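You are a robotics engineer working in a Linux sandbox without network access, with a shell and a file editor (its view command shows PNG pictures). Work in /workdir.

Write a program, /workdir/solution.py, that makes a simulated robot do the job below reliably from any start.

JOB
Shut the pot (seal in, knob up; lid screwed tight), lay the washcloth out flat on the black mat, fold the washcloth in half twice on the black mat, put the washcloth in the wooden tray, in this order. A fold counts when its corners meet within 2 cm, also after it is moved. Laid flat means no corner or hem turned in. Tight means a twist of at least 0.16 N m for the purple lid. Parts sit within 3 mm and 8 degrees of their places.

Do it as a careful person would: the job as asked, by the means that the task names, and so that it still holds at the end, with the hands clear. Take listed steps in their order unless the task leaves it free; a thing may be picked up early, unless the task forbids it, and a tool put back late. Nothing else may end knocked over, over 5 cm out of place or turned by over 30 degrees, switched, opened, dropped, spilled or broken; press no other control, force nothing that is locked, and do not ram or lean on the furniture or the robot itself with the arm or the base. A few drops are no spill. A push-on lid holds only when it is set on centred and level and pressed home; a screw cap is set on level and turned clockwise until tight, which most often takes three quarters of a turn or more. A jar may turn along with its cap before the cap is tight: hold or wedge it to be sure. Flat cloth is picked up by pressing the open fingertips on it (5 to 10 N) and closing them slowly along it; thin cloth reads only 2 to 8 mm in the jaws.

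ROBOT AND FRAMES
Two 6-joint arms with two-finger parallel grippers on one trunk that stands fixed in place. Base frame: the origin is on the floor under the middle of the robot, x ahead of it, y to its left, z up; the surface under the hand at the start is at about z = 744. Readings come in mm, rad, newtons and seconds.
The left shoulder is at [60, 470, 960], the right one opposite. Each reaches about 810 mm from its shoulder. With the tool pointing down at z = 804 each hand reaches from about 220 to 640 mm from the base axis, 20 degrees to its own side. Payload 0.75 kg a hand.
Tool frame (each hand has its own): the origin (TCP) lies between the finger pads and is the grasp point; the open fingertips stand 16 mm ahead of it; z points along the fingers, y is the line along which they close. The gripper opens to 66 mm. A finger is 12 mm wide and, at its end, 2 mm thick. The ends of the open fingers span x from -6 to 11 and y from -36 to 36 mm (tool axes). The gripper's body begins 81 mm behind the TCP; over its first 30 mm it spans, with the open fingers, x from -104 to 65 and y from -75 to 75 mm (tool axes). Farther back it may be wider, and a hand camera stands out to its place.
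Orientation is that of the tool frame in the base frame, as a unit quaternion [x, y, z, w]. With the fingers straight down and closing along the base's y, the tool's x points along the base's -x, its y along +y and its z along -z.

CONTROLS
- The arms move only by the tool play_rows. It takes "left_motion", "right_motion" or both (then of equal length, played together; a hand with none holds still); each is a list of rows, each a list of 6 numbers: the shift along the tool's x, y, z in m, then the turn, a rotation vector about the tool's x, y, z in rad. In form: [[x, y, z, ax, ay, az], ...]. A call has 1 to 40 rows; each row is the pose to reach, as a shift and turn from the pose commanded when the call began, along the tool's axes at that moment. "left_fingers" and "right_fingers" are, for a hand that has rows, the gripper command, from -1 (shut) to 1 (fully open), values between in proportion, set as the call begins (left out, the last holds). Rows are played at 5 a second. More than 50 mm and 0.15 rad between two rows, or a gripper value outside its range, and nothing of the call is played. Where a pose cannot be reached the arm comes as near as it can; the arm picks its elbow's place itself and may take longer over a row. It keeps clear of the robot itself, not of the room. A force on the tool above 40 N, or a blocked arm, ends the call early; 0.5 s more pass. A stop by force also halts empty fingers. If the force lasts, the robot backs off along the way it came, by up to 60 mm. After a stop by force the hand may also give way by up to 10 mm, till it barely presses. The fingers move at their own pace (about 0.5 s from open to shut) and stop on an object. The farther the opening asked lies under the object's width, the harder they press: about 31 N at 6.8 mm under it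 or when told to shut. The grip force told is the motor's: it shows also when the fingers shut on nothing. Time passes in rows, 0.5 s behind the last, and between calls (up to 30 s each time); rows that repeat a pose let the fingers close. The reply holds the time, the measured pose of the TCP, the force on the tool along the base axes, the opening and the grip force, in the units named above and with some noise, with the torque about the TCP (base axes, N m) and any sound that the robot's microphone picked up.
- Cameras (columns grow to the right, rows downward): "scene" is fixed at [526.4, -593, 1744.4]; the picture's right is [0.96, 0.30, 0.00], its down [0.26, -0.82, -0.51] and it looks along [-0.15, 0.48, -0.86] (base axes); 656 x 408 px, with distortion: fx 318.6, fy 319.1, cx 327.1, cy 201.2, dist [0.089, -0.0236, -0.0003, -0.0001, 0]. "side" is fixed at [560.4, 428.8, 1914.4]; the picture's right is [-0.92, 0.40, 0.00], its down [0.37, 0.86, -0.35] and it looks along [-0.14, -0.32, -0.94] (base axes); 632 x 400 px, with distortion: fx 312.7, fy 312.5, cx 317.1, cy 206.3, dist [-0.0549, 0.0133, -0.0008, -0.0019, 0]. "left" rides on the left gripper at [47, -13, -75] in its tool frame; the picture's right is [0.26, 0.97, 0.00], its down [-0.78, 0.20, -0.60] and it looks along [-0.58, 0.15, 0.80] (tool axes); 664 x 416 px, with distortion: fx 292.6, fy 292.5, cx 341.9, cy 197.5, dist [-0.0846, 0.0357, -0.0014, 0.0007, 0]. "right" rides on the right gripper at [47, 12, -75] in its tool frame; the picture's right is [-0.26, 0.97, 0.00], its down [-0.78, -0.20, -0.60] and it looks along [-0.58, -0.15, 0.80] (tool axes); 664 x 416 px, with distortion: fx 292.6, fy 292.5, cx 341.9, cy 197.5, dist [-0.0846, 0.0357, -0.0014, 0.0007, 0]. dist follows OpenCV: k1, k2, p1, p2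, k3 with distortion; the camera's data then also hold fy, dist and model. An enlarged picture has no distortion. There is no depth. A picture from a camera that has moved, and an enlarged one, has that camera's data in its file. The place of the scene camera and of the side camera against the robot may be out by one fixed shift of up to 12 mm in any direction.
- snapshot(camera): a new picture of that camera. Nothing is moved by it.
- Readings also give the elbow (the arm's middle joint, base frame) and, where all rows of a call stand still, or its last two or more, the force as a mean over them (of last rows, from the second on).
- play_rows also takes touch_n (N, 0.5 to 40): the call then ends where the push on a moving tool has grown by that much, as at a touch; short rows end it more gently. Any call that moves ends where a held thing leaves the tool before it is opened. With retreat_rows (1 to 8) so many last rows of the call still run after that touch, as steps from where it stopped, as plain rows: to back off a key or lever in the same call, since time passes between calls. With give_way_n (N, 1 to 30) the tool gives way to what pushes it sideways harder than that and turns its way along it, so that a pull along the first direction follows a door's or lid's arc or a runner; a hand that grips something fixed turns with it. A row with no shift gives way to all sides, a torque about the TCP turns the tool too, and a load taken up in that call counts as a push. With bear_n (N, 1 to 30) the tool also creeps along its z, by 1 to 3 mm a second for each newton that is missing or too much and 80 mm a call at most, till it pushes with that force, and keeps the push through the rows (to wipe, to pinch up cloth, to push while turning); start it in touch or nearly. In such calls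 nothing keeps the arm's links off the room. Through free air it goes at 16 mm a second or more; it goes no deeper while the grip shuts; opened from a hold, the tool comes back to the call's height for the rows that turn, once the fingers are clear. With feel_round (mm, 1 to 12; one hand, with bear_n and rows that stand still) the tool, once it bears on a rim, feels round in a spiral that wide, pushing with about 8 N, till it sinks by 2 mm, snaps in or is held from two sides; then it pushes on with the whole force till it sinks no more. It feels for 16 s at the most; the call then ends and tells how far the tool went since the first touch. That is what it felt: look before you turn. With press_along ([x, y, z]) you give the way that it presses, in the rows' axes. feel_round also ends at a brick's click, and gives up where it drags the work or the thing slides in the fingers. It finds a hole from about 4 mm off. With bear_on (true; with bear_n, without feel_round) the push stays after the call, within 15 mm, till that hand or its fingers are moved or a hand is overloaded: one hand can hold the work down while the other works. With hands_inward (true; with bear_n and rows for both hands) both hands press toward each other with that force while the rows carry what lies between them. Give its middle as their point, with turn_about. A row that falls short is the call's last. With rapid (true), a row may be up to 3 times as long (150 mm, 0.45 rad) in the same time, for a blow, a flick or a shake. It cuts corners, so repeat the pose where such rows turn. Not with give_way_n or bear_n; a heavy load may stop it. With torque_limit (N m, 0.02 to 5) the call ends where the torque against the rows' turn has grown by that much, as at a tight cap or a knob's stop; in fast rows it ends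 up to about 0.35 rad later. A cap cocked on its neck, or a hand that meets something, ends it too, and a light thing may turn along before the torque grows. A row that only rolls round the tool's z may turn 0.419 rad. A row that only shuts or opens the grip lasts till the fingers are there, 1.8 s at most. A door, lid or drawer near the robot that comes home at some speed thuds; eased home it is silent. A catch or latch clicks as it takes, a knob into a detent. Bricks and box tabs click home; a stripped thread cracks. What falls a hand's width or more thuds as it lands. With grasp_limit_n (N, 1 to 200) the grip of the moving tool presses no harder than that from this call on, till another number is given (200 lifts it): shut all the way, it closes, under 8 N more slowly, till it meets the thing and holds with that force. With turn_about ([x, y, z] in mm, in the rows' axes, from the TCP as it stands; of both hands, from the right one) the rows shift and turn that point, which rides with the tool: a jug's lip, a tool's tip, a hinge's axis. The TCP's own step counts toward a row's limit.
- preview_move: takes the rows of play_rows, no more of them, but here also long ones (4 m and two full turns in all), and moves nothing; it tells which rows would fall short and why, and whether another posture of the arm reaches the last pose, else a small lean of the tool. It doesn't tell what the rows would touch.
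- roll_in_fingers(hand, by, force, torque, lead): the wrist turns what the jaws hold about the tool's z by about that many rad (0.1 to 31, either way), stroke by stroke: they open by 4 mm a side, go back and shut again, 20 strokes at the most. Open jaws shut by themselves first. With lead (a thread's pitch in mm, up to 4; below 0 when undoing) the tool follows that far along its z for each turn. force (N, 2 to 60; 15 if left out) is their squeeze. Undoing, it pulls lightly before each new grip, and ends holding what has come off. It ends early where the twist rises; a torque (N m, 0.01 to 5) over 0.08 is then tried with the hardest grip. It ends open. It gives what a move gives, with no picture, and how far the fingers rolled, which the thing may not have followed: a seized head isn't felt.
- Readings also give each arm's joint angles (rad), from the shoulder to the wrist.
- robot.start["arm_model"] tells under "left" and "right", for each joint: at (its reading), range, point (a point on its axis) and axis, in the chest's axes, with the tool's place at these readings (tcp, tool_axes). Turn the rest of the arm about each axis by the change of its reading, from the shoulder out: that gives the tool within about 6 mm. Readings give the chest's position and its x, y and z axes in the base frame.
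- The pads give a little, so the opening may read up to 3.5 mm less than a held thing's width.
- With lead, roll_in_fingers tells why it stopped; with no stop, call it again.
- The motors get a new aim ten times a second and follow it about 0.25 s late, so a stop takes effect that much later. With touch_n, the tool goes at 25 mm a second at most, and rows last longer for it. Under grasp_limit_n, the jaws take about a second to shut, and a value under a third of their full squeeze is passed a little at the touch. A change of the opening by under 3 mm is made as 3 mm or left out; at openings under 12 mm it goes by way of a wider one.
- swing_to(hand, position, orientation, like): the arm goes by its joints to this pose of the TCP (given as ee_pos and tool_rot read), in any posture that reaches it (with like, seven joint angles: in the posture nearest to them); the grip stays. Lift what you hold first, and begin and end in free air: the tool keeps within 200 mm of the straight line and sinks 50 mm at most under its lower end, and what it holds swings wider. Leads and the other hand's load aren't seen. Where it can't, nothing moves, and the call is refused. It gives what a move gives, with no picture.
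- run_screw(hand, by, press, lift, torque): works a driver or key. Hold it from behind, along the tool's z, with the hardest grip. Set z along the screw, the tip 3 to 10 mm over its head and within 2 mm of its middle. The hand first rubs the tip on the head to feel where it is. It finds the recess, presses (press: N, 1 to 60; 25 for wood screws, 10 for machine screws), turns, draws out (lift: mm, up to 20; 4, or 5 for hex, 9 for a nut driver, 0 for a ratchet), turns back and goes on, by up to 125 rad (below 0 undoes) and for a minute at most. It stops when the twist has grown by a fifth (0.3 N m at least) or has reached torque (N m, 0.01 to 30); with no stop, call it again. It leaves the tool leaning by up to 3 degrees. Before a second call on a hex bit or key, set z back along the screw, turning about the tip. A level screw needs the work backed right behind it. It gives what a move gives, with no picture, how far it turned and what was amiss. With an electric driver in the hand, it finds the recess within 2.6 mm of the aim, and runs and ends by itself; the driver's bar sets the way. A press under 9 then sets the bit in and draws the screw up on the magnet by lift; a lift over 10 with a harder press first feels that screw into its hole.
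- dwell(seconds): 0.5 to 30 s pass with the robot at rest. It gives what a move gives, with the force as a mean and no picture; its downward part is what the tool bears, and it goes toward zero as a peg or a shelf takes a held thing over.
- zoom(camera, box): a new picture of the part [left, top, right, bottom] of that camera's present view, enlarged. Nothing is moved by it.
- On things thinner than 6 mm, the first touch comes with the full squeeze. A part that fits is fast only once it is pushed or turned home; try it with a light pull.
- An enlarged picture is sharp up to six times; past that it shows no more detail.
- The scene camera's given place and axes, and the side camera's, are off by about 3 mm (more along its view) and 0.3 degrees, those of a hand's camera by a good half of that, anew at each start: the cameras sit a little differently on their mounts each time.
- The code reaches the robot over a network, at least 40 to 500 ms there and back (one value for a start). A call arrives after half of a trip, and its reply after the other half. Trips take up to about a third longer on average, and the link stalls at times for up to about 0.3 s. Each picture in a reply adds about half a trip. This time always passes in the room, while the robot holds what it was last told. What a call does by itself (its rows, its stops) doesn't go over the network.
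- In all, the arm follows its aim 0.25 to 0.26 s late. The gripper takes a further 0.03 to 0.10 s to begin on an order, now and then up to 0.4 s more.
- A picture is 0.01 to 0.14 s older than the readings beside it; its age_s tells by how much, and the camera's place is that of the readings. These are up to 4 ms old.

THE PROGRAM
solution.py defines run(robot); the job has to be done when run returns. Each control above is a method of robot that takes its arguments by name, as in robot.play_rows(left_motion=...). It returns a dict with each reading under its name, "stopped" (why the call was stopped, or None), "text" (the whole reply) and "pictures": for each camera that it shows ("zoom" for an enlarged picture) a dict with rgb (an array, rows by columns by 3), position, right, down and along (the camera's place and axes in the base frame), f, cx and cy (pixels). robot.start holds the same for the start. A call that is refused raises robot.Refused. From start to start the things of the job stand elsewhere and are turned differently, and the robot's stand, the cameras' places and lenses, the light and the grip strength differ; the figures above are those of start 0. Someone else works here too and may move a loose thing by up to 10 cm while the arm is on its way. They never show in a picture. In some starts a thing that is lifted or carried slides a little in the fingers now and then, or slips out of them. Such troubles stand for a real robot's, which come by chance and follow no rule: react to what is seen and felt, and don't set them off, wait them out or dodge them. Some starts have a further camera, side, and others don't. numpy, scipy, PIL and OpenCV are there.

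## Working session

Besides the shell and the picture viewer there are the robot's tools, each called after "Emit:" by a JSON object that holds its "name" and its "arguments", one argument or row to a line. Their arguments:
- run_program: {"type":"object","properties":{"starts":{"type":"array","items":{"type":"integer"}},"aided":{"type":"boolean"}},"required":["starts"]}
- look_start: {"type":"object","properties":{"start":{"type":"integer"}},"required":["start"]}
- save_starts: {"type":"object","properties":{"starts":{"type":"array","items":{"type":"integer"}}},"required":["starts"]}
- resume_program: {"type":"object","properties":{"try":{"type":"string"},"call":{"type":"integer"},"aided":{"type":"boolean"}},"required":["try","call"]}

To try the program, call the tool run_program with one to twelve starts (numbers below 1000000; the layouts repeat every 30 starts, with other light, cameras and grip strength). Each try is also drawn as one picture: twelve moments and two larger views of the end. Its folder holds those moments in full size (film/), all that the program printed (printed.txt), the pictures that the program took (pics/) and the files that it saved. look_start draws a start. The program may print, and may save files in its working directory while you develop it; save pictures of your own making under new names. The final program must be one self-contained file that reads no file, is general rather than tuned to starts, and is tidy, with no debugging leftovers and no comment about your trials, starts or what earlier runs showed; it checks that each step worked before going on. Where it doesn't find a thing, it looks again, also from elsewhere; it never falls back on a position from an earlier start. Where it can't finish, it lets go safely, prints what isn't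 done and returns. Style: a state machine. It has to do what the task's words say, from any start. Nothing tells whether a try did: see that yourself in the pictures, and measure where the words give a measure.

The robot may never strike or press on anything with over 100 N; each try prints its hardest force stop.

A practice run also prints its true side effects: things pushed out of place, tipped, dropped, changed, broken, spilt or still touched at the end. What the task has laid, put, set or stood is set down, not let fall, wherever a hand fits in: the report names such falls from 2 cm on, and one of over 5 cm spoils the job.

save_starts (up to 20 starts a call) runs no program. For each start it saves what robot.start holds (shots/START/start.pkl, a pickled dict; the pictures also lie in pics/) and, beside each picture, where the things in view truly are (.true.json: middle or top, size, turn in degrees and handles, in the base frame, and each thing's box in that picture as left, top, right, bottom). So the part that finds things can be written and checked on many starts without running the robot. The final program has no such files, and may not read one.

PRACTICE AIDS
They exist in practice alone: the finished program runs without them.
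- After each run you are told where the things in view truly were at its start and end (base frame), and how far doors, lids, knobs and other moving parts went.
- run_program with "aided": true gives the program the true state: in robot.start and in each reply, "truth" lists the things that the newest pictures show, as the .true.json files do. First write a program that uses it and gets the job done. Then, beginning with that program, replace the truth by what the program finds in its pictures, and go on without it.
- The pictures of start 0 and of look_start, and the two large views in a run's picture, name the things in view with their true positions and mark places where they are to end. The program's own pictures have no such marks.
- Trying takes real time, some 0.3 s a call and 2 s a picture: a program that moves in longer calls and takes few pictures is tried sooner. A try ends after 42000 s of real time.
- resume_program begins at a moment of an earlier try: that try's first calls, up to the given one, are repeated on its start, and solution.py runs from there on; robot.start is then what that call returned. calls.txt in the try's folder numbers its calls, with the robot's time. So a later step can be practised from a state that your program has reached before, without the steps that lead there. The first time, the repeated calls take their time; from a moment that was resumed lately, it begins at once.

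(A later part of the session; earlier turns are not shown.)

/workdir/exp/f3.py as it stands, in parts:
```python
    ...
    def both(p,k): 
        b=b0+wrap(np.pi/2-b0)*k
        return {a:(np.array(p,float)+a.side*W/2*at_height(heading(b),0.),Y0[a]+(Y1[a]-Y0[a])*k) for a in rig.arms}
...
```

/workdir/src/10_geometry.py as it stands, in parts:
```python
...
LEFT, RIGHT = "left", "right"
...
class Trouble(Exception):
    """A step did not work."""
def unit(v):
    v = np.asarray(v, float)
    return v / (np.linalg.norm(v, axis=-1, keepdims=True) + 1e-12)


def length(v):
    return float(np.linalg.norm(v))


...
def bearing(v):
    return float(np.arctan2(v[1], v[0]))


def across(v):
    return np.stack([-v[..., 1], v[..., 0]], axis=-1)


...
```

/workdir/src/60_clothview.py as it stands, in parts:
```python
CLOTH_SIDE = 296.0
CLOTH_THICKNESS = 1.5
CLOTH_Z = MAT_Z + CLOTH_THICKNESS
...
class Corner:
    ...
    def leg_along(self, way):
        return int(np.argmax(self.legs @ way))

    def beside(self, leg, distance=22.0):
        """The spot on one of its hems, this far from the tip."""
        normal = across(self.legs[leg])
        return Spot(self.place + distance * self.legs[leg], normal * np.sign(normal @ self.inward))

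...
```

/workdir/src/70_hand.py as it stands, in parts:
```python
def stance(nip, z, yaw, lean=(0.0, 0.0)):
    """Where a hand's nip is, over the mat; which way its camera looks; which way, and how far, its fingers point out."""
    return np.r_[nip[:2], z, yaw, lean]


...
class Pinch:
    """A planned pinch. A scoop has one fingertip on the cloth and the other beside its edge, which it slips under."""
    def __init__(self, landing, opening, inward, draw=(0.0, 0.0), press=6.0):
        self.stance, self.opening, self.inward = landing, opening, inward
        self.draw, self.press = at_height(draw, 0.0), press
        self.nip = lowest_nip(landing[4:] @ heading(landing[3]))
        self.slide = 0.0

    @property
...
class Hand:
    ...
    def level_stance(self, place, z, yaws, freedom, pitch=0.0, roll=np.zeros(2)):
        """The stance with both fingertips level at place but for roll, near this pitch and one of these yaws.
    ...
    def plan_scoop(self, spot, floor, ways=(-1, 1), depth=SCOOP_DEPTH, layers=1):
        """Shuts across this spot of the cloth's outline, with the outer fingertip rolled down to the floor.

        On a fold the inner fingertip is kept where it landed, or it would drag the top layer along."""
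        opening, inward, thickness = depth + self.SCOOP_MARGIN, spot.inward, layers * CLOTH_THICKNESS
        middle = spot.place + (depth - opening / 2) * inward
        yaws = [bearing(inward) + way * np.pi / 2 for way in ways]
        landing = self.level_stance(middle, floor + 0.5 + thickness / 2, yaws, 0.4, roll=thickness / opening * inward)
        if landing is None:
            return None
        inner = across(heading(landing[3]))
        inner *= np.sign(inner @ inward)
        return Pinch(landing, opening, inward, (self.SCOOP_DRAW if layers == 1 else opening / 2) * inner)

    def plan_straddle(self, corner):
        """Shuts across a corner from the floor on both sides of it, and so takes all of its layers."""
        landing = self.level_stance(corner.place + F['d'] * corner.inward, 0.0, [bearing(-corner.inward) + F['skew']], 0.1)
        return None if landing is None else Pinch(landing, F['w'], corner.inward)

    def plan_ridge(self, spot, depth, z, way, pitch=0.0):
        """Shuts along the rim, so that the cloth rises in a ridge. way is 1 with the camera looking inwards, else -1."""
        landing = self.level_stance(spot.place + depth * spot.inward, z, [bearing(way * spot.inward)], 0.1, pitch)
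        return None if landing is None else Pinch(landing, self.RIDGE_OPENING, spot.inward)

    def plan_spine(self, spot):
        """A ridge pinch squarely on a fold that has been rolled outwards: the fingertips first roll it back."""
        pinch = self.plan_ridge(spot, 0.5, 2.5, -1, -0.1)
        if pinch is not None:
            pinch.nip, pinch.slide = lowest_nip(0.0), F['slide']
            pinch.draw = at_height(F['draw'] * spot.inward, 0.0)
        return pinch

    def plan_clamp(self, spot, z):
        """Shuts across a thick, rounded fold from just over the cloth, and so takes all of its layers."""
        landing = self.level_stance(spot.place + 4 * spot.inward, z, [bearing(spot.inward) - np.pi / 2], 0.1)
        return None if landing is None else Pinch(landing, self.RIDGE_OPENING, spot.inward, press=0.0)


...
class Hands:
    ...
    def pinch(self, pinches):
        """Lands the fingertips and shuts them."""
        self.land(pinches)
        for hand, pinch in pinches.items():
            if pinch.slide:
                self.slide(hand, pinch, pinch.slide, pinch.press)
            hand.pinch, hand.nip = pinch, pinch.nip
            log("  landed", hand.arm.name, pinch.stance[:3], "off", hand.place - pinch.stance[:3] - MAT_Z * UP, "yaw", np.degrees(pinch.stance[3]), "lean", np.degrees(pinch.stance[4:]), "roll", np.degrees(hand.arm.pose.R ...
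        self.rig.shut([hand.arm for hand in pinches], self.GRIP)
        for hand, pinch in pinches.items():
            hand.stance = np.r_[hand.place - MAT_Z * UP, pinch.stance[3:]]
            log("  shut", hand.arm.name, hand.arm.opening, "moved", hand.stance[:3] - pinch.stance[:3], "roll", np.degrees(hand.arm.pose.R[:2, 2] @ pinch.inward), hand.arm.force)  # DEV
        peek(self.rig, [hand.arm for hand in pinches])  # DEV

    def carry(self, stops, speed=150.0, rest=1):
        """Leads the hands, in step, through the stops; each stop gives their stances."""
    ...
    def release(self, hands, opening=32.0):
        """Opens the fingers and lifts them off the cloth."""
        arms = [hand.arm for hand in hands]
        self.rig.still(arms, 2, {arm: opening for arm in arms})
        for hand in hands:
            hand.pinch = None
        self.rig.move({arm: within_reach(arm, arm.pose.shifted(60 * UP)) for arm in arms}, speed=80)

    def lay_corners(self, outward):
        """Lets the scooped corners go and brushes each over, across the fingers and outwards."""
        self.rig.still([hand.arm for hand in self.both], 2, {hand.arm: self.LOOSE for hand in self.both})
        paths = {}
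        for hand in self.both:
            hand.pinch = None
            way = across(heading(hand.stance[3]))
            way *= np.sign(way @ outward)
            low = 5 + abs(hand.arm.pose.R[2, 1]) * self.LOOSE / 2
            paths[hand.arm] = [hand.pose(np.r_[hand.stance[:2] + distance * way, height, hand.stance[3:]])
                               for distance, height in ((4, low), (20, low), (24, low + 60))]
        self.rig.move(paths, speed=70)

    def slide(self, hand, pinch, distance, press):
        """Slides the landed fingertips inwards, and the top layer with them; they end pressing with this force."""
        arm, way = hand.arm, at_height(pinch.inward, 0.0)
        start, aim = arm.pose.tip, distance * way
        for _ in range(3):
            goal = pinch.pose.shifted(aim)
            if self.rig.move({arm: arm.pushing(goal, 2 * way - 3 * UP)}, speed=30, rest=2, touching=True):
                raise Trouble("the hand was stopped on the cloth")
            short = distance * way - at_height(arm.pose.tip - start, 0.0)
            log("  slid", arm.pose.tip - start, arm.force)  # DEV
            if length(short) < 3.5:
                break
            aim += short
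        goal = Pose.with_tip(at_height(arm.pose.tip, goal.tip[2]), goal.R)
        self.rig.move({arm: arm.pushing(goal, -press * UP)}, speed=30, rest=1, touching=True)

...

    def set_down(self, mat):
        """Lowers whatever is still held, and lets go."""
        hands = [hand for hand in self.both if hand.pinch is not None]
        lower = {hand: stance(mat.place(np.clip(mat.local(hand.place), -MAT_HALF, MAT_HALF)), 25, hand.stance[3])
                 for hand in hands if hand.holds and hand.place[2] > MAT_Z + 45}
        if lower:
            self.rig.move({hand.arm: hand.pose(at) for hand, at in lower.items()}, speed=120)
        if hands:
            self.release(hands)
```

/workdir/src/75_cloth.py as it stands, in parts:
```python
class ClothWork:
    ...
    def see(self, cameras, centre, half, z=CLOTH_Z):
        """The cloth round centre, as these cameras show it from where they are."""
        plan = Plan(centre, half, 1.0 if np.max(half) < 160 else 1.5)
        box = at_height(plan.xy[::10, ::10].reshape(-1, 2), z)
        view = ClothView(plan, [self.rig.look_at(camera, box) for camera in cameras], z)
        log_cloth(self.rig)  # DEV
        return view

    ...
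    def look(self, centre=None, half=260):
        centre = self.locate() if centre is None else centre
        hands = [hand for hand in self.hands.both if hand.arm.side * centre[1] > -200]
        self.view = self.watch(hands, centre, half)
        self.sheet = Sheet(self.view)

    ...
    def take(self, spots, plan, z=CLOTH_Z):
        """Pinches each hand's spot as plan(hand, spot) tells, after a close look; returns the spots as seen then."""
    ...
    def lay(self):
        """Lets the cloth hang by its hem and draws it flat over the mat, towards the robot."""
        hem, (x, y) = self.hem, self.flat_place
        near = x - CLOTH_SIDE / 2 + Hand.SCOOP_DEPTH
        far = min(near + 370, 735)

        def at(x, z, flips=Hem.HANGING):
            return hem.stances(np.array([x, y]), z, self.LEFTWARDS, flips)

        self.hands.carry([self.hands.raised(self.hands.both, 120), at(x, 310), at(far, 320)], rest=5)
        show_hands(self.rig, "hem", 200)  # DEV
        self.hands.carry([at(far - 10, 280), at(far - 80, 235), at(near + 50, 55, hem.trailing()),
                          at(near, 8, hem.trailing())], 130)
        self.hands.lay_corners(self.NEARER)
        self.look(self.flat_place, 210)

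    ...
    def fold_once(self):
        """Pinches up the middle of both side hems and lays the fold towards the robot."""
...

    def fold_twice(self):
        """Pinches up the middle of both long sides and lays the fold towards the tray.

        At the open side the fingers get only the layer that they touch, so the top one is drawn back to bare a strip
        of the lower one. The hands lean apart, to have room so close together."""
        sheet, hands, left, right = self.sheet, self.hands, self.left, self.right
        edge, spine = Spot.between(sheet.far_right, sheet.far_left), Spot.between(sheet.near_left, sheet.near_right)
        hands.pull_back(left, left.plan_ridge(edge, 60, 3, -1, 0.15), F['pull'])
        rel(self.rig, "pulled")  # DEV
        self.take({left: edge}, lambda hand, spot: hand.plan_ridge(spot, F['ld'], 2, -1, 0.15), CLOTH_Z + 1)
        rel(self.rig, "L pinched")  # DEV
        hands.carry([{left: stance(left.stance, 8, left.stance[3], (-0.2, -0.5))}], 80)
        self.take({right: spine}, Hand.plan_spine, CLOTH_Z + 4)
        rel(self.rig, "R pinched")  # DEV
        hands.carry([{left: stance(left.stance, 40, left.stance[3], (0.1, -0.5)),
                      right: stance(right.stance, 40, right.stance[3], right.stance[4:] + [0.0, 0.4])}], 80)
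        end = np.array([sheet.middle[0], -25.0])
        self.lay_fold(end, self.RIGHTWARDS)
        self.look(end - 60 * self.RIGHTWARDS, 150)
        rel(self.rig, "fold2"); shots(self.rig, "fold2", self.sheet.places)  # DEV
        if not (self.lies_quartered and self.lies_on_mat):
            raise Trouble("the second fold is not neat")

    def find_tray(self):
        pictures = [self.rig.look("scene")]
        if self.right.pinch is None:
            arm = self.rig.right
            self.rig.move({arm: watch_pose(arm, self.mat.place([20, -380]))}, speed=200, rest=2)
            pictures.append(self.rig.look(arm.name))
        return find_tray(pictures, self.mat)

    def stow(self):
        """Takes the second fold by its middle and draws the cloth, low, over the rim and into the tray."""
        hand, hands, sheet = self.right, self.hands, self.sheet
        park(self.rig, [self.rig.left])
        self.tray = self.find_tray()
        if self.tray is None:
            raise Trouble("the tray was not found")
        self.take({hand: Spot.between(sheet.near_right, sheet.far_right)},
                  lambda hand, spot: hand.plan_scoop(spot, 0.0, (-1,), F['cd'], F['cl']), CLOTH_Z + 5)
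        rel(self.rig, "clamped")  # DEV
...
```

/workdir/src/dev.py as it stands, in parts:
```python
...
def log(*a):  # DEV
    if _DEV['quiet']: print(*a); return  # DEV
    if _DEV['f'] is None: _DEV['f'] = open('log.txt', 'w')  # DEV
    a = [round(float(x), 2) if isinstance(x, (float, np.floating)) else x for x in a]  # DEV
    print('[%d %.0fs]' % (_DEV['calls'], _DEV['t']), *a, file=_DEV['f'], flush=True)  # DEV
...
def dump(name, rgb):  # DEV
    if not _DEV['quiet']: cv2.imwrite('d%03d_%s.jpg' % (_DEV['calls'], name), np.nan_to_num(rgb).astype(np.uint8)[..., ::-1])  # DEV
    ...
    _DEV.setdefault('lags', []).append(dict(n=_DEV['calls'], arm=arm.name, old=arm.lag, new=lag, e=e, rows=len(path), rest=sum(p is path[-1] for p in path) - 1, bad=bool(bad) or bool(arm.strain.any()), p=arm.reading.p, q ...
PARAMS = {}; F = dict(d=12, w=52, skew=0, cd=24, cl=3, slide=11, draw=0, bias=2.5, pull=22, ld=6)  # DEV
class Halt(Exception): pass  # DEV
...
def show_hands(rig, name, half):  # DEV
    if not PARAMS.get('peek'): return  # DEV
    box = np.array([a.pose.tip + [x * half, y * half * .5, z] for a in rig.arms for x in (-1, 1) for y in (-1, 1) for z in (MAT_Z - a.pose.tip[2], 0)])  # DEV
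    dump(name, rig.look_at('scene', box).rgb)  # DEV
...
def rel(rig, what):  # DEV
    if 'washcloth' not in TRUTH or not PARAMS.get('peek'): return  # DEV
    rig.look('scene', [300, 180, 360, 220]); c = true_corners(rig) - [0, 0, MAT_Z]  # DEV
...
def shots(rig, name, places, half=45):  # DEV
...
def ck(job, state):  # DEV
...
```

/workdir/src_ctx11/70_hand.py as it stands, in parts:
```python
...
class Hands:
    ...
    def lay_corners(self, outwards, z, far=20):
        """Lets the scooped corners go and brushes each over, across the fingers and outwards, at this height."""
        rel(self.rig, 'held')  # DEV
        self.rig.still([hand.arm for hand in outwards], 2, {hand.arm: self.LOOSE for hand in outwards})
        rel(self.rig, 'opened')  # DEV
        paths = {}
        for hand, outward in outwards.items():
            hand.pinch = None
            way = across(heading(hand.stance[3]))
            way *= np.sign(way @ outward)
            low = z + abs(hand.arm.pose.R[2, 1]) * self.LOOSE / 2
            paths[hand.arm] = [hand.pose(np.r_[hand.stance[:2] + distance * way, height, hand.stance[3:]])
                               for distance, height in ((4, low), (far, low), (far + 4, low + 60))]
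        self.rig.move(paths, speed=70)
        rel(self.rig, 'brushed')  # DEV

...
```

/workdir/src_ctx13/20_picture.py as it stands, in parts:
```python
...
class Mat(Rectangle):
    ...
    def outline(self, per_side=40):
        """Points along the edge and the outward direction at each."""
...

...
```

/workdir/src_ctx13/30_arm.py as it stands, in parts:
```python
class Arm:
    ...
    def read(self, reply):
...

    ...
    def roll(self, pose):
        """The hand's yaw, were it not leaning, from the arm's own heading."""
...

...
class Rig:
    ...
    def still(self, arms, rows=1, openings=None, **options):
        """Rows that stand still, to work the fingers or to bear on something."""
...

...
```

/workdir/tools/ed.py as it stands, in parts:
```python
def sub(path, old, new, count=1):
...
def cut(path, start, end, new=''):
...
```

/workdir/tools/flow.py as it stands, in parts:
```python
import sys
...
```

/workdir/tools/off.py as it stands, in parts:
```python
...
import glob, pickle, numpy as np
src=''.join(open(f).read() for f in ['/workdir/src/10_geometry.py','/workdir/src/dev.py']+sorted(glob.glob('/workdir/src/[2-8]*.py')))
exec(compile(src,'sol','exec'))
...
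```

View /workdir/viz/a.png

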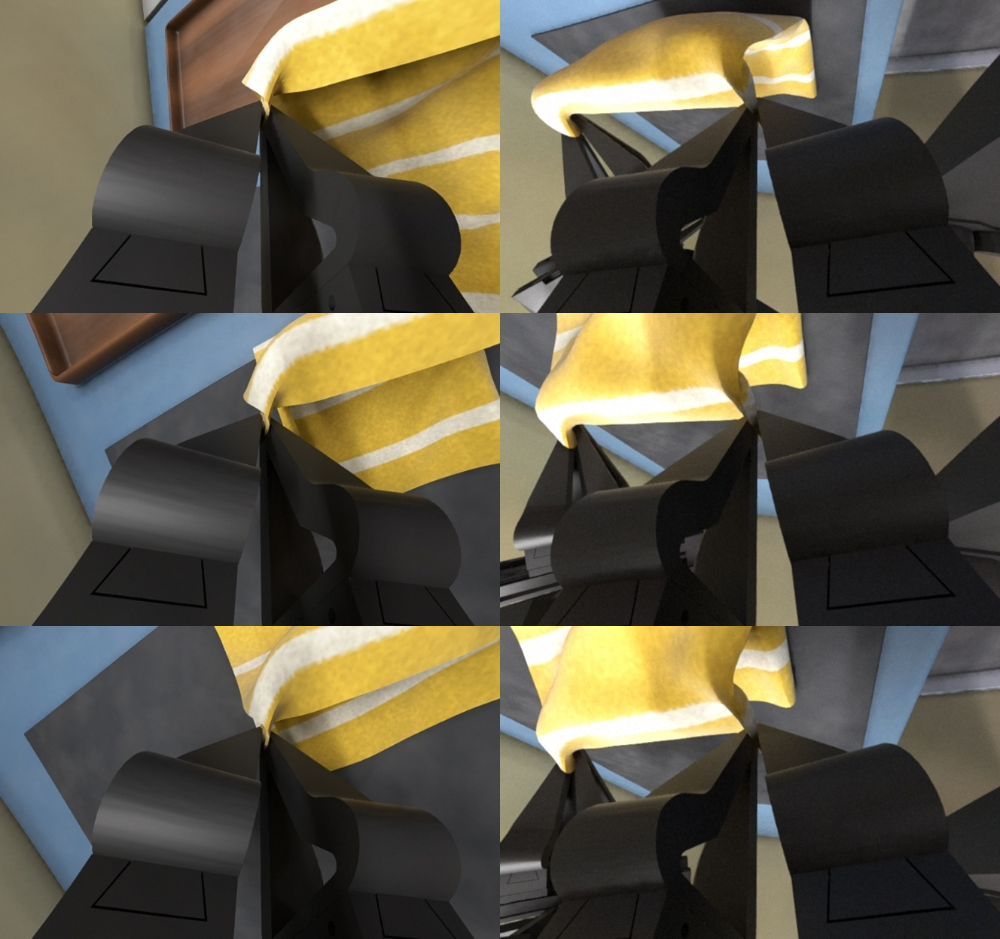

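```bash
cd /workdir
cat tools/ed.py; PYTHONPATH=tools python3 - <<'E'
from ed import *
s=open(C).read()
a=s.index('    def fold_twice(self):'); b=s.index('    def find_tray(self):')
new='''    def fold_twice(self):
        """Lets the strip hang by one end, trails its tail over the mat, and brings the held end back on top of that."""
        sheet, hands, side = self.sheet, self.hands, F['side']
        far, near = hands.both[::side]
        way = np.array([0.0, side])
        ends = (sheet.far_left, sheet.near_left) if side > 0 else (sheet.far_right, sheet.near_right)

        def plan(hand, corner):
            if hand is far:
                return hand.plan_straddle(corner, F['d'], F['w'], side * F['skew'])
            return hand.plan_scoop(corner.beside(corner.leg_along(-way), 14), 0.0, (side,), F['sd'], F['sl'])

        rel(self.rig, "start")  # DEV
        corners = self.take(dict(zip((far, near), ends)), plan, CLOTH_Z + CLOTH_THICKNESS)
        rel(self.rig, "pinched")  # DEV
        first = {hand: hand.stance for hand in corners}
        insets = {hand: first[hand][:2] - corner.place for hand, corner in corners.items()}
        width = length(corners[far].place - corners[near].place) + F['taut']
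        log("insets", *insets.values(), "width", width)  # DEV

        def at(end, back, z, apart=1.0):
            return {hand: stance(place - back * way + insets[hand], z, first[hand][3],
                                 apart * np.array([0.3 * (hand is near), -0.45 * hand.arm.side]))
                    for hand, place in zip((near, far), end)}

        start = np.array([corners[near].place, corners[far].place])
        tail = np.array([[start[0, 0] + x, side * F['u0']] for x in (0.0, width)])
        hands.carry([at(start, 5, 30, 0.5), at(start, 30, 130), at(tail, -F['D'], 305)], 130, rest=5)
        rel(self.rig, "hang"); show_hands(self.rig, "hang", 130)  # DEV
        hands.carry([at(tail, 10 - F['D'], 272), at(tail, 80 - F['D'], 228), at(tail, F['turn'], F['zt'])], 110, rest=2)
        rel(self.rig, "tail"); dump("own", np.hstack([self.rig.look(n).rgb for n in (LEFT, RIGHT)]))  # DEV
        hands.carry([at(tail, 130, 138), at(tail, 85, 108)], 100, rest=2)
        tail = self.find_tail(tail, way)
        hands.carry([at(tail, 45, 62), at(tail, 15 + F['back'], 28, 0.7), at(tail, F['back'], 8, 0.5)], 80, rest=2)
        rel(self.rig, "placed")  # DEV
        hands.release(hands.both)
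        self.look(tail.mean(axis=0) - CLOTH_SIDE / 4 * way, 150)
        rel(self.rig, "fold2"); shots(self.rig, "fold2", self.sheet.places)  # DEV
        if not (self.lies_quartered and self.lies_on_mat):
            raise Trouble("the second fold is not neat")

    def find_tail(self, tail, way):
        """The near and far corner of the strip's tail, as the hands see them from under the end that they hold."""
        view = self.see((LEFT, RIGHT), tail.mean(axis=0) - 20 * way, [120, 80], CLOTH_Z + CLOTH_THICKNESS)
        if not view.found:
            return tail
        rim = view.outline[view.clear]
        facing = across(unit(np.roll(view.outline, 3, axis=0) - np.roll(view.outline, -3, axis=0)))[view.clear]
        inside, beyond = rim[:, 0] - tail[0, 0], (rim - tail[0]) @ way
        hem = (facing @ way > 0.9) & (np.abs(beyond) < 45) & (inside > 10) & (inside < 140)
        found = tail.copy()
        if hem.sum() > 8:
            slope = np.sum((inside[hem] - inside[hem].mean()) * beyond[hem]) / (np.var(inside[hem]) * hem.sum() + 4000)
            found += np.outer(np.median(beyond[hem] - slope * inside[hem]) + slope * (tail[:, 0] - tail[0, 0]), way)
        beyond = (rim - found[0]) @ way
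        spine = (facing @ self.NEARER > 0.9) & (np.abs(inside) < 30) & (beyond < -5) & (beyond > -55)
        if spine.sum() > 4:
            found[:, 0] += np.median(inside[spine])
        log("TAIL", hem.sum(), spine.sum(), "plan", *tail, "found", *found)  # DEV
        return found

'''
open(C,'w').write(s[:a]+new+s[b:])
s=open(H).read()
a=s.index('    def plan_straddle'); b=s.index('    def plan_ridge')
s=s[:a]+'''    def plan_straddle(self, corner, depth, opening, skew=0.0):
        """Shuts across a corner from the floor on both sides of it, and so takes all of its layers."""
        landing = self.level_stance(corner.place + depth * corner.inward, 0.0, [bearing(-corner.inward) + skew], 0.0)
        return None if landing is None else Pinch(landing, opening, corner.inward)

'''+s[b:]
a=s.index('    def plan_spine'); b=s.index('    def plan_clamp'); s=s[:a]+s[b:]
a=s.index('    def slide(self'); b=s.index('    def set_down'); s=s[:a]+s[b:]
s=s.replace('''            if pinch.slide:
                self.slide(hand, pinch, pinch.slide, pinch.press)
''','').replace('        self.slide = 0.0\n','')
s=s.replace("(self.SCOOP_DRAW if layers == 1 else opening / 2)","(self.SCOOP_DRAW if layers <= 1 else opening / 2)")
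open(H,'w').write(s)
s=open('src/dev.py').read()
s=s.replace("F = dict(d=12, w=52, skew=0, cd=24, cl=3, slide=11, draw=0, bias=2.5, pull=22, ld=6)","F = dict(d=13, w=52, skew=0, cd=24, cl=3, bias=2.5, side=1, sd=16, sl=1.3, taut=0, u0=55, D=105, turn=150, zt=160, back=2)")
open('src/dev.py','w').write(s)
E
cat > exp/z2.py <<'E'
def experiment(job):
    self = job.cloth
    if self.sheet.sides.min() > 200: self.fold_once(); ck(job, 'fold_twice')
    try: self.fold_twice()
    except Trouble as t: log('TROUBLE', t)
    ck(job, 'stow')
E
echo "['123', dict(skew=0), dict(skew=0.35), dict(skew=-0.35), dict(side=-1, u0=55)]" > queue.txt
./mk 'peek=1,queue=1' exp/z2.py; cat runs/121_start24/ck.idx | cut -c1-40; cat lg
```

```text
def sub(path, old, new, count=1):
    s = open(path).read(); assert old in s, (path, old[:60]); open(path, 'w').write(s.replace(old, new, count))
def cut(path, start, end, new=''):
    s = open(path).read(); a = s.index(start); b = s.index(end, a) if end else len(s); open(path, 'w').write(s[:a] + new + s[b:])
G, PIC, A, SV, RD, PT, V, T, H, C, M = ('/workdir/src/%s.py' % n for n in '10_geometry 20_picture 30_arm 40_survey 50_rounds 55_pot 60_clothview 62_tray 70_hand 75_cloth 90_main'.split())
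('110_fold_twice', 169.9, [304.6, 171.3,
('144_stow', 209.8, [293.8, 107.1, 1149.
#!/bin/bash
# lg RUNDIR... : short log ; X=extra pattern to drop, G=pattern to keep
cd /workdir; for r in "$@"; do for d in runs/$r*/; do echo "== $d"; grep -v "view area\|variant\|checkp\|calibrate\|told: {'stopped\|  T \|${X:-zzzz}" $d/log.txt -h | grep "${G:-.}" | cut -c1-${W:-190} | awk '{k=$0; sub(/^\[[^]]*\] /,"",k); if(k!=p)print; p=k}'; done; done
```

Emit:
{"name": "resume_program", "arguments": {
  "try": "121_start24",
  "call": 110,
  "aided": true
}}

```text
start 24: the program ran to its end; ended at 207 s after 34 calls; force stops 0; side effects: none; picture: runs/123_start24/film.png
truly, at the start (base frame, mm): body butter pot middle [332.0, 393.0, 766.0], turned -32.0 degrees; white seal middle [302.0, 480.0, 746.0], turned 97.0 degrees; purple lid middle [416.0, 602.0, 750.0], turned 58.0 degrees; washcloth middle [567.0, 470.0, 764.0], its own corners [[575.0, 477.0, 741.0], [606.0, 374.0, 748.0], [503.0, 510.0, 741.0], [573.0, 600.0, 745.0]], 23% lying open; black mat top [490.0, 100.0, 744.0], turned -90.0 degrees; cloth tray top [522.0, -302.0, 746.0], turned -96.0 degrees
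truly, at the end (base frame, mm): body butter pot middle [332.0, 393.0, 766.0], turned -32.0 degrees; white seal middle [302.0, 480.0, 746.0], turned 97.0 degrees; purple lid middle [416.0, 602.0, 750.0], turned 58.0 degrees; washcloth middle [391.0, -11.0, 750.0], its own corners [[455.0, 53.0, 747.0], [460.0, 41.0, 745.0], [451.0, 78.0, 750.0], [448.0, 78.0, 745.0]], 24% lying open; black mat top [490.0, 100.0, 744.0], turned -90.0 degrees; cloth tray top [522.0, -302.0, 746.0], turned -96.0 degrees
```

Emit:
{"name": "resume_program", "arguments": {
  "try": "121_start24",
  "call": 110,
  "aided": true
}}

```text
start 24: the program ran to its end; ended at 220 s after 42 calls; force stops 0; side effects: none; picture: runs/124_start24/film.png
truly, at the start (base frame, mm): body butter pot middle [332.0, 393.0, 766.0], turned -32.0 degrees; white seal middle [302.0, 480.0, 746.0], turned 97.0 degrees; purple lid middle [416.0, 602.0, 750.0], turned 58.0 degrees; washcloth middle [567.0, 470.0, 764.0], its own corners [[575.0, 477.0, 741.0], [606.0, 374.0, 748.0], [503.0, 510.0, 741.0], [573.0, 600.0, 745.0]], 23% lying open; black mat top [490.0, 100.0, 744.0], turned -90.0 degrees; cloth tray top [522.0, -302.0, 746.0], turned -96.0 degrees
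truly, at the end (base frame, mm): body butter pot middle [332.0, 393.0, 766.0], turned -32.0 degrees; white seal middle [302.0, 480.0, 746.0], turned 97.0 degrees; purple lid middle [416.0, 602.0, 750.0], turned 58.0 degrees; washcloth middle [378.0, -36.0, 753.0], its own corners [[342.0, 82.0, 750.0], [500.0, 9.0, 745.0], [472.0, 25.0, 765.0], [301.0, -36.0, 762.0]], 35% lying open; black mat top [490.0, 100.0, 744.0], turned -90.0 degrees; cloth tray top [522.0, -302.0, 746.0], turned -96.0 degrees
```

Emit:
{"name": "resume_program", "arguments": {
  "try": "121_start24",
  "call": 110,
  "aided": true
}}

```text
start 24: the program ran to its end; ended at 206 s after 34 calls; force stops 0; side effects: none; picture: runs/125_start24/film.png
truly, at the start (base frame, mm): body butter pot middle [332.0, 393.0, 766.0], turned -32.0 degrees; white seal middle [302.0, 480.0, 746.0], turned 97.0 degrees; purple lid middle [416.0, 602.0, 750.0], turned 58.0 degrees; washcloth middle [567.0, 470.0, 764.0], its own corners [[575.0, 477.0, 741.0], [606.0, 374.0, 748.0], [503.0, 510.0, 741.0], [573.0, 600.0, 745.0]], 23% lying open; black mat top [490.0, 100.0, 744.0], turned -90.0 degrees; cloth tray top [522.0, -302.0, 746.0], turned -96.0 degrees
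truly, at the end (base frame, mm): body butter pot middle [332.0, 393.0, 766.0], turned -32.0 degrees; white seal middle [302.0, 480.0, 746.0], turned 97.0 degrees; purple lid middle [416.0, 602.0, 750.0], turned 58.0 degrees; washcloth middle [383.0, -13.0, 750.0], its own corners [[447.0, 53.0, 747.0], [446.0, 49.0, 745.0], [438.0, 75.0, 760.0], [436.0, 78.0, 750.0]], 25% lying open; black mat top [490.0, 100.0, 744.0], turned -90.0 degrees; cloth tray top [522.0, -302.0, 746.0], turned -96.0 degrees
```

Emit:
{"name": "resume_program", "arguments": {
  "try": "121_start24",
  "call": 110,
  "aided": true
}}

```text
start 24: the program ran to its end; ended at 206 s after 34 calls; force stops 0; side effects: none; picture: runs/126_start24/film.png
truly, at the start (base frame, mm): body butter pot middle [332.0, 393.0, 766.0], turned -32.0 degrees; white seal middle [302.0, 480.0, 746.0], turned 97.0 degrees; purple lid middle [416.0, 602.0, 750.0], turned 58.0 degrees; washcloth middle [567.0, 470.0, 764.0], its own corners [[575.0, 477.0, 741.0], [606.0, 374.0, 748.0], [503.0, 510.0, 741.0], [573.0, 600.0, 745.0]], 23% lying open; black mat top [490.0, 100.0, 744.0], turned -90.0 degrees; cloth tray top [522.0, -302.0, 746.0], turned -96.0 degrees
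truly, at the end (base frame, mm): body butter pot middle [332.0, 393.0, 766.0], turned -32.0 degrees; white seal middle [302.0, 480.0, 746.0], turned 97.0 degrees; purple lid middle [416.0, 602.0, 750.0], turned 58.0 degrees; washcloth middle [407.0, 22.0, 751.0], its own corners [[479.0, -32.0, 747.0], [478.0, -42.0, 752.0], [486.0, -38.0, 745.0], [459.0, -57.0, 745.0]], 26% lying open; black mat top [490.0, 100.0, 744.0], turned -90.0 degrees; cloth tray top [522.0, -302.0, 746.0], turned -96.0 degrees
```

```bash
cd /workdir; G='REL\|shut\|TAIL\|VAR\|TROU\|Error\|stopped' X='REL start' W=150 ./lg 123 124 125 126
```

```text
== runs/123_start24/
[110 170s] VAR 0 {'skew': 0}
[117 180s]   shut left 1.4 moved [-0.4 -1.6  1.3] roll 0.02 [ 1.7 -0.5  9. ]
[117 180s]   shut right 2.9 moved [8.1 3.1 1.6] roll 4.17 [-2.  -3.6  8.6]
[120 180s] REL pinched BR [458,-101,9] TR-BR [-3,-1,-8] BL [456,184,11] TL-BL [2,1,-10]
[122 186s] REL hang BR [466,107,43] TR-BR [-8,13,-13] BL [457,153,309] TL-BL [1,-3,-10]
[125 190s] REL tail BR [450,41,1] TR-BR [-5,11,6] BL [454,-99,164] TL-BL [4,-6,-8]
[130 193s] TAIL 51 25 plan [321.2  55. ] [465.  55.] found [304.1  36.8] [447.9  91.2]
[132 196s] REL placed BR [450,41,1] TR-BR [-5,13,4] BL [437,81,19] TL-BL [2,-1,-11] BL-BR [-13,40,18] ALL 45.7 xy 42.1
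[139 204s] REL fold2 BR [450,41,1] TR-BR [-5,12,2] BL [441,78,6] TL-BL [-3,0,-5] BL-BR [-9,37,5] ALL 38.9 xy 38.9
[143 204s] TROUBLE the second fold is not neat
== runs/124_start24/
[110 170s] VAR 1 {'skew': 0.35}
[117 182s]   shut left 1.8 moved [-5.2 -1.3  3.2] roll -0.01 [-5.6  3.  20. ]
[117 182s]   shut right 0.0 moved [4.7 3.6 1.6] roll 4.06 [-2.4 -2.4  9.6]
[126 194s]   shut right 2.2 moved [10.2 -0.9  1.6] roll 8.36 [-4.8 -9.2 10.9]
[128 194s] REL pinched BR [459,-100,9] TR-BR [-4,-2,-8] BL [452,188,22] TL-BL [10,5,-21]
[138 206s] TAIL 14 0 plan [329.1  55. ] [464.2  55. ] found [329.1  34.8] [464.2  32.3]
[151 218s] TROUBLE the second fold is not neat
== runs/125_start24/
[110 170s] VAR 2 {'skew': -0.35}
[117 180s]   shut left 1.4 moved [-1.9 -3.3  1.3] roll 0.32 [ 0.8 -0.6  8.6]
[117 180s]   shut right 1.8 moved [7.  2.8 1.6] roll 4.09 [-1.8 -2.4  7.8]
[120 180s] REL pinched BR [458,-101,9] TR-BR [-3,0,-8] BL [451,179,16] TL-BL [7,3,-15]
[122 186s] REL hang BR [438,112,30] TR-BR [4,10,-3] BL [453,151,313] TL-BL [7,-4,-16]
[125 190s] REL tail BR [436,49,1] TR-BR [1,5,4] BL [452,-97,172] TL-BL [11,-8,-12]
[130 192s] TAIL 62 25 plan [320.9  55. ] [465.9  55. ] found [294.4  34.6] [439.4  94.2]
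[132 196s] REL placed BR [436,50,1] TR-BR [0,3,2] BL [423,78,26] TL-BL [7,-1,-16] BL-BR [-13,28,25] ALL 39.7 xy 30.9
[139 204s] REL fold2 BR [436,49,1] TR-BR [1,4,2] BL [428,75,16] TL-BL [-2,3,-10] BL-BR [-8,26,15] ALL 31.1 xy 30.7
[143 204s] TROUBLE the second fold is not neat
== runs/126_start24/
[110 170s] VAR 3 {'side': -1, 'u0': 55}
[117 180s]   shut right 1.4 moved [-0.1  1.6  1.4] roll -0.11 [0.6 1.  9.5]
[117 180s]   shut left 1.8 moved [ 7.5 -4.8  2.4] roll 4.8 [-4.4  7.6  9. ]
[120 180s] REL pinched BR [450,-93,9] TR-BR [2,-2,-8] BL [463,189,10] TL-BL [0,4,-9]
[122 186s] REL hang BR [449,-149,307] TR-BR [2,2,-9] BL [466,-116,38] TL-BL [-6,-16,-9]
[125 190s] REL tail BR [452,100,172] TR-BR [4,4,-7] BL [475,-40,1] TL-BL [-10,-10,1]
[130 192s] TAIL 20 26 plan [311.6 -55. ] [461. -55.] found [328.8 -49.3] [478.1 -50.6]
[132 196s] REL placed BR [470,-36,18] TR-BR [2,0,-8] BL [476,-38,1] TL-BL [-11,-10,1] BL-BR [6,-2,-17] ALL 20.6 xy 14.9
[139 204s] REL fold2 BR [468,-42,8] TR-BR [1,10,-5] BL [476,-38,1] TL-BL [-27,-19,0] BL-BR [8,4,-7] ALL 33.0 xy 33.0
```

```bash
cd /workdir && ls runs/123_start24/*.jpg | xargs -n1 basename | tr '\n' ' '; python3 tools/flow.py 0.9 runs/12{3,5,6}_start24/d130_view.jpg runs/12{3,5,6}_start24/d1*_fold2.jpg
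```

```text
d113_view.jpg d114_view.jpg d119_peek.jpg d123_hang.jpg d127_own.jpg d130_view.jpg d138_view.jpg d143_fold2.jpg 
```

View /workdir/viz/a.png

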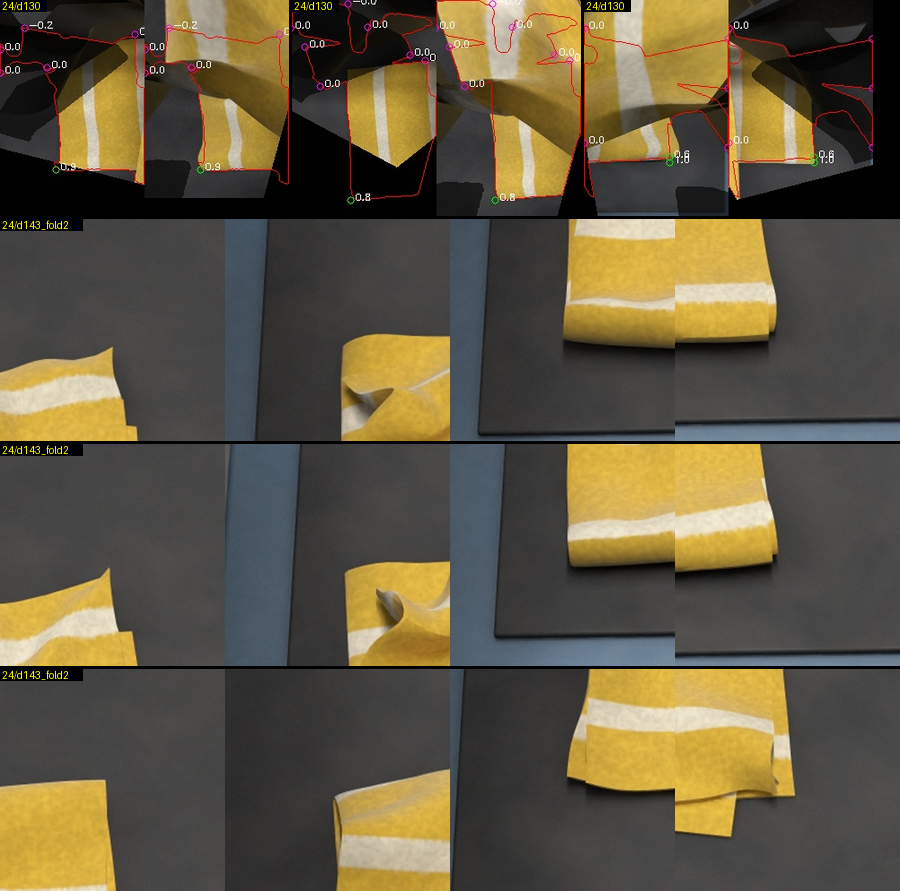

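```bash
cd /workdir && grep -h "^\[130.*view area" runs/12{3,5,6}_start24/log.txt | cut -c1-200; PYTHONPATH=tools python3 - <<'E'
from ed import *
cut(C,'    def find_tail(self','    def find_tray(self):','''    def find_tail(self, tail, way):
        """The near and far corner of the strip's tail, as the hands see them from under the end that they hold."""
        view = self.see((LEFT, RIGHT), tail.mean(axis=0) - 20 * way, [120, 80], CLOTH_Z + CLOTH_THICKNESS)
        corners = [corner for corner in view.corners + view.true_corners
                   if length(corner.place - tail[0]) < 50 and corner.inward @ unit(-way - self.NEARER) > 0.9]
        if not corners:
            return tail
        corner = max(corners, key=lambda corner: corner.score)
        course = unit(corner.legs[corner.leg_along(-self.NEARER)] - self.NEARER)
        for reach in (8, 5):
            offsets = view.outline[view.clear] - corner.place
            beside = offsets[(np.abs(offsets @ across(course)) < reach) & (offsets @ course > 0)]
            course = unit(np.linalg.norm(beside, axis=1) @ beside + 5000 * course)
        log("TAIL", len(beside), "plan", *tail, "found", corner.place, corner.place + length(tail[1] - tail[0]) * course)  # DEV
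        return corner.place + np.outer([0, length(tail[1] - tail[0])], course)

''')
sub(C,'''        hands.carry([at(tail, 45, 62), at(tail, 15 + F['back'], 28, 0.7), at(tail, F['back'], 8, 0.5)], 80, rest=2)
        rel(self.rig, "placed")  # DEV
        hands.release(hands.both)
''','''        hands.carry([at(tail, 45, 62), at(tail, 15 + F['back'], 28, 0.7), at(tail, F['back'], F['zend'], 0.5)], 80, rest=2)
        rel(self.rig, "placed")  # DEV
        hands.lay_corners([near], self.NEARER, F['zb'])
        rel(self.rig, "brushed")  # DEV
        hands.release([far], F['ro'])
''')
sub(C,'self.hands.lay_corners(self.NEARER)','self.hands.lay_corners(self.hands.both, self.NEARER, 5)')
sub(H,'''    def lay_corners(self, outward):
        """Lets the scooped corners go and brushes each over, across the fingers and outwards."""
        self.rig.still([hand.arm for hand in self.both], 2, {hand.arm: self.LOOSE for hand in self.both})
        paths = {}
        for hand in self.both:''','''    def lay_corners(self, hands, outward, z):
        """Lets the scooped corners go and brushes each over at this height, across the fingers and outwards."""
        self.rig.still([hand.arm for hand in hands], 2, {hand.arm: self.LOOSE for hand in hands})
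        paths = {}
        for hand in hands:''')
sub(H,'low = 5 + abs','low = z + abs')
sub('src/dev.py','back=2)','back=2, zend=10, zb=8, ro=18)')
E
echo "['127', dict(skew=-0.35), dict(skew=-0.35, side=-1), dict(skew=-0.55), dict(skew=-0.55, side=-1)]" > queue.txt
./mk 'peek=1,queue=1' exp/z2.py
```

```text
[130 193s] view area 0.17 [([513, 92], 86, 1.0, [78, 30]), ([304, 53], 80, 0.9, [84, 60])]
[130 192s] view area 0.23 [([290, 49], 86, 0.8, [60, 102])]
[130 192s] view area 0.19 [([325, -51], 85, 1.0, [36, 78])]
```

Emit:
{"name": "resume_program", "arguments": {
  "try": "121_start24",
  "call": 110,
  "aided": true
}}

```text
start 24: the program ran to its end; ended at 209 s after 37 calls; force stops 0; side effects: none; picture: runs/127_start24/film.png
truly, at the start (base frame, mm): body butter pot middle [332.0, 393.0, 766.0], turned -32.0 degrees; white seal middle [302.0, 480.0, 746.0], turned 97.0 degrees; purple lid middle [416.0, 602.0, 750.0], turned 58.0 degrees; washcloth middle [567.0, 470.0, 764.0], its own corners [[575.0, 477.0, 741.0], [606.0, 374.0, 748.0], [503.0, 510.0, 741.0], [573.0, 600.0, 745.0]], 23% lying open; black mat top [490.0, 100.0, 744.0], turned -90.0 degrees; cloth tray top [522.0, -302.0, 746.0], turned -96.0 degrees
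truly, at the end (base frame, mm): body butter pot middle [332.0, 393.0, 766.0], turned -32.0 degrees; white seal middle [302.0, 480.0, 746.0], turned 97.0 degrees; purple lid middle [416.0, 602.0, 750.0], turned 58.0 degrees; washcloth middle [383.0, -19.0, 749.0], its own corners [[447.0, 56.0, 747.0], [453.0, 48.0, 745.0], [441.0, 49.0, 761.0], [444.0, 51.0, 749.0]], 27% lying open; black mat top [490.0, 100.0, 744.0], turned -90.0 degrees; cloth tray top [522.0, -302.0, 746.0], turned -96.0 degrees
```

Emit:
{"name": "resume_program", "arguments": {
  "try": "121_start24",
  "call": 110,
  "aided": true
}}

```text
start 24: the program ran to its end; ended at 178 s after 7 calls; force stops 0; side effects: washcloth is still touched; picture: runs/128_start24/film.png
truly, at the start (base frame, mm): body butter pot middle [332.0, 393.0, 766.0], turned -32.0 degrees; white seal middle [302.0, 480.0, 746.0], turned 97.0 degrees; purple lid middle [416.0, 602.0, 750.0], turned 58.0 degrees; washcloth middle [567.0, 470.0, 764.0], its own corners [[575.0, 477.0, 741.0], [606.0, 374.0, 748.0], [503.0, 510.0, 741.0], [573.0, 600.0, 745.0]], 23% lying open; black mat top [490.0, 100.0, 744.0], turned -90.0 degrees; cloth tray top [522.0, -302.0, 746.0], turned -96.0 degrees
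truly, at the end (base frame, mm): body butter pot middle [332.0, 393.0, 766.0], turned -32.0 degrees; white seal middle [302.0, 480.0, 746.0], turned 97.0 degrees; purple lid middle [416.0, 602.0, 750.0], turned 58.0 degrees; washcloth middle [402.0, 44.0, 746.0], its own corners [[465.0, -102.0, 745.0], [468.0, -103.0, 753.0], [474.0, 191.0, 754.0], [473.0, 193.0, 745.0]], 52% lying open; black mat top [490.0, 100.0, 744.0], turned -90.0 degrees; cloth tray top [522.0, -302.0, 746.0], turned -96.0 degrees; wooden tray middle [522.0, -302.0, 754.0], turned -96.0 degrees
```

Emit:
{"name": "resume_program", "arguments": {
  "try": "121_start24",
  "call": 110,
  "aided": true
}}

```text
start 24: the program ran to its end; ended at 208 s after 37 calls; force stops 0; side effects: none; picture: runs/129_start24/film.png
truly, at the start (base frame, mm): body butter pot middle [332.0, 393.0, 766.0], turned -32.0 degrees; white seal middle [302.0, 480.0, 746.0], turned 97.0 degrees; purple lid middle [416.0, 602.0, 750.0], turned 58.0 degrees; washcloth middle [567.0, 470.0, 764.0], its own corners [[575.0, 477.0, 741.0], [606.0, 374.0, 748.0], [503.0, 510.0, 741.0], [573.0, 600.0, 745.0]], 23% lying open; black mat top [490.0, 100.0, 744.0], turned -90.0 degrees; cloth tray top [522.0, -302.0, 746.0], turned -96.0 degrees
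truly, at the end (base frame, mm): body butter pot middle [332.0, 393.0, 766.0], turned -32.0 degrees; white seal middle [302.0, 480.0, 746.0], turned 97.0 degrees; purple lid middle [416.0, 602.0, 750.0], turned 58.0 degrees; washcloth middle [364.0, -14.0, 754.0], its own corners [[364.0, 93.0, 748.0], [441.0, 55.0, 745.0], [470.0, 47.0, 745.0], [301.0, -46.0, 757.0]], 30% lying open; black mat top [490.0, 100.0, 744.0], turned -90.0 degrees; cloth tray top [522.0, -302.0, 746.0], turned -96.0 degrees
```

Emit:
{"name": "resume_program", "arguments": {
  "try": "121_start24",
  "call": 110,
  "aided": true
}}

```text
start 24: the program ran to its end; ended at 179 s after 7 calls; force stops 0; side effects: washcloth is still touched; picture: runs/130_start24/film.png
truly, at the start (base frame, mm): body butter pot middle [332.0, 393.0, 766.0], turned -32.0 degrees; white seal middle [302.0, 480.0, 746.0], turned 97.0 degrees; purple lid middle [416.0, 602.0, 750.0], turned 58.0 degrees; washcloth middle [567.0, 470.0, 764.0], its own corners [[575.0, 477.0, 741.0], [606.0, 374.0, 748.0], [503.0, 510.0, 741.0], [573.0, 600.0, 745.0]], 23% lying open; black mat top [490.0, 100.0, 744.0], turned -90.0 degrees; cloth tray top [522.0, -302.0, 746.0], turned -96.0 degrees
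truly, at the end (base frame, mm): body butter pot middle [332.0, 393.0, 766.0], turned -32.0 degrees; white seal middle [302.0, 480.0, 746.0], turned 97.0 degrees; purple lid middle [416.0, 602.0, 750.0], turned 58.0 degrees; washcloth middle [402.0, 44.0, 746.0], its own corners [[465.0, -102.0, 745.0], [468.0, -104.0, 748.0], [474.0, 191.0, 754.0], [473.0, 193.0, 745.0]], 52% lying open; black mat top [490.0, 100.0, 744.0], turned -90.0 degrees; cloth tray top [522.0, -302.0, 746.0], turned -96.0 degrees; wooden tray middle [522.0, -302.0, 754.0], turned -96.0 degrees
```

```bash
cd /workdir; G='REL\|shut\|TAIL\|VAR\|TROU\|Error\|stopped' X='REL start\|REL hang' W=150 ./lg 127 128 129 130
```

```text
== runs/127_start24/
[110 170s] VAR 0 {'skew': -0.35}
[117 180s]   shut left 1.4 moved [-0.6 -0.2  1.3] roll 0.12 [ 1.3 -0.6 13.3]
[117 180s]   shut right 2.5 moved [8.2 2.6 1.6] roll 4.42 [-2.5 -3.6  8.3]
[120 180s] REL pinched BR [458,-100,9] TR-BR [-3,0,-8] BL [452,182,16] TL-BL [7,3,-15]
[125 190s] REL tail BR [443,48,1] TR-BR [-6,8,3] BL [450,-98,172] TL-BL [11,-7,-12]
[130 192s] TAIL 54 plan [321.  55.] [465.8  55. ] found [295.4  59.4] [439.8  49.2]
[132 196s] REL placed BR [443,48,1] TR-BR [-6,8,2] BL [429,41,26] TL-BL [7,1,-15] BL-BR [-14,-7,25] ALL 29.5 xy 17.0
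[135 200s] REL brushed BR [443,48,1] TR-BR [-6,8,2] BL [429,41,26] TL-BL [7,1,-15] BL-BR [-14,-7,25] ALL 29.5 xy 17.0
[142 206s] REL fold2 BR [443,48,1] TR-BR [-6,8,2] BL [431,49,17] TL-BL [3,2,-12] BL-BR [-12,1,16] ALL 20.0 xy 12.0
== runs/128_start24/
[110 170s] VAR 1 {'skew': -0.35, 'side': -1}
[116 177s]    stopped: stopped in row 4 (left hand): the arm was blocked (hand on the other arm); the commanded pose is now the measured one
[116 177s] TROUBLE the hand did not get to the cloth
== runs/129_start24/
[110 170s] VAR 2 {'skew': -0.55}
[117 180s]   shut left 1.8 moved [-1.6 -6.2  3.4] roll 0.01 [-0.4 -0.5 12.5]
[117 180s]   shut right 2.2 moved [6.8 2.  1.5] roll 4.38 [-4.3 -7.4  9.8]
[120 180s] REL pinched BR [471,-85,8] TR-BR [-16,-17,-7] BL [459,179,4] TL-BL [3,14,-3]
[125 190s] REL tail BR [431,55,1] TR-BR [-57,33,6] BL [461,-109,162] TL-BL [-152,64,-111]
[132 196s] REL placed BR [431,55,1] TR-BR [-58,33,4] BL [461,40,11] TL-BL [-167,-85,2]
[146 206s] TROUBLE the second fold is not neat
== runs/130_start24/
[110 170s] VAR 3 {'skew': -0.55, 'side': -1}
[116 178s]    stopped: stopped in row 8 (left hand): the arm was blocked (hand on the other arm); the commanded pose is now the measured one
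[116 178s] TROUBLE the hand did not get to the cloth
```

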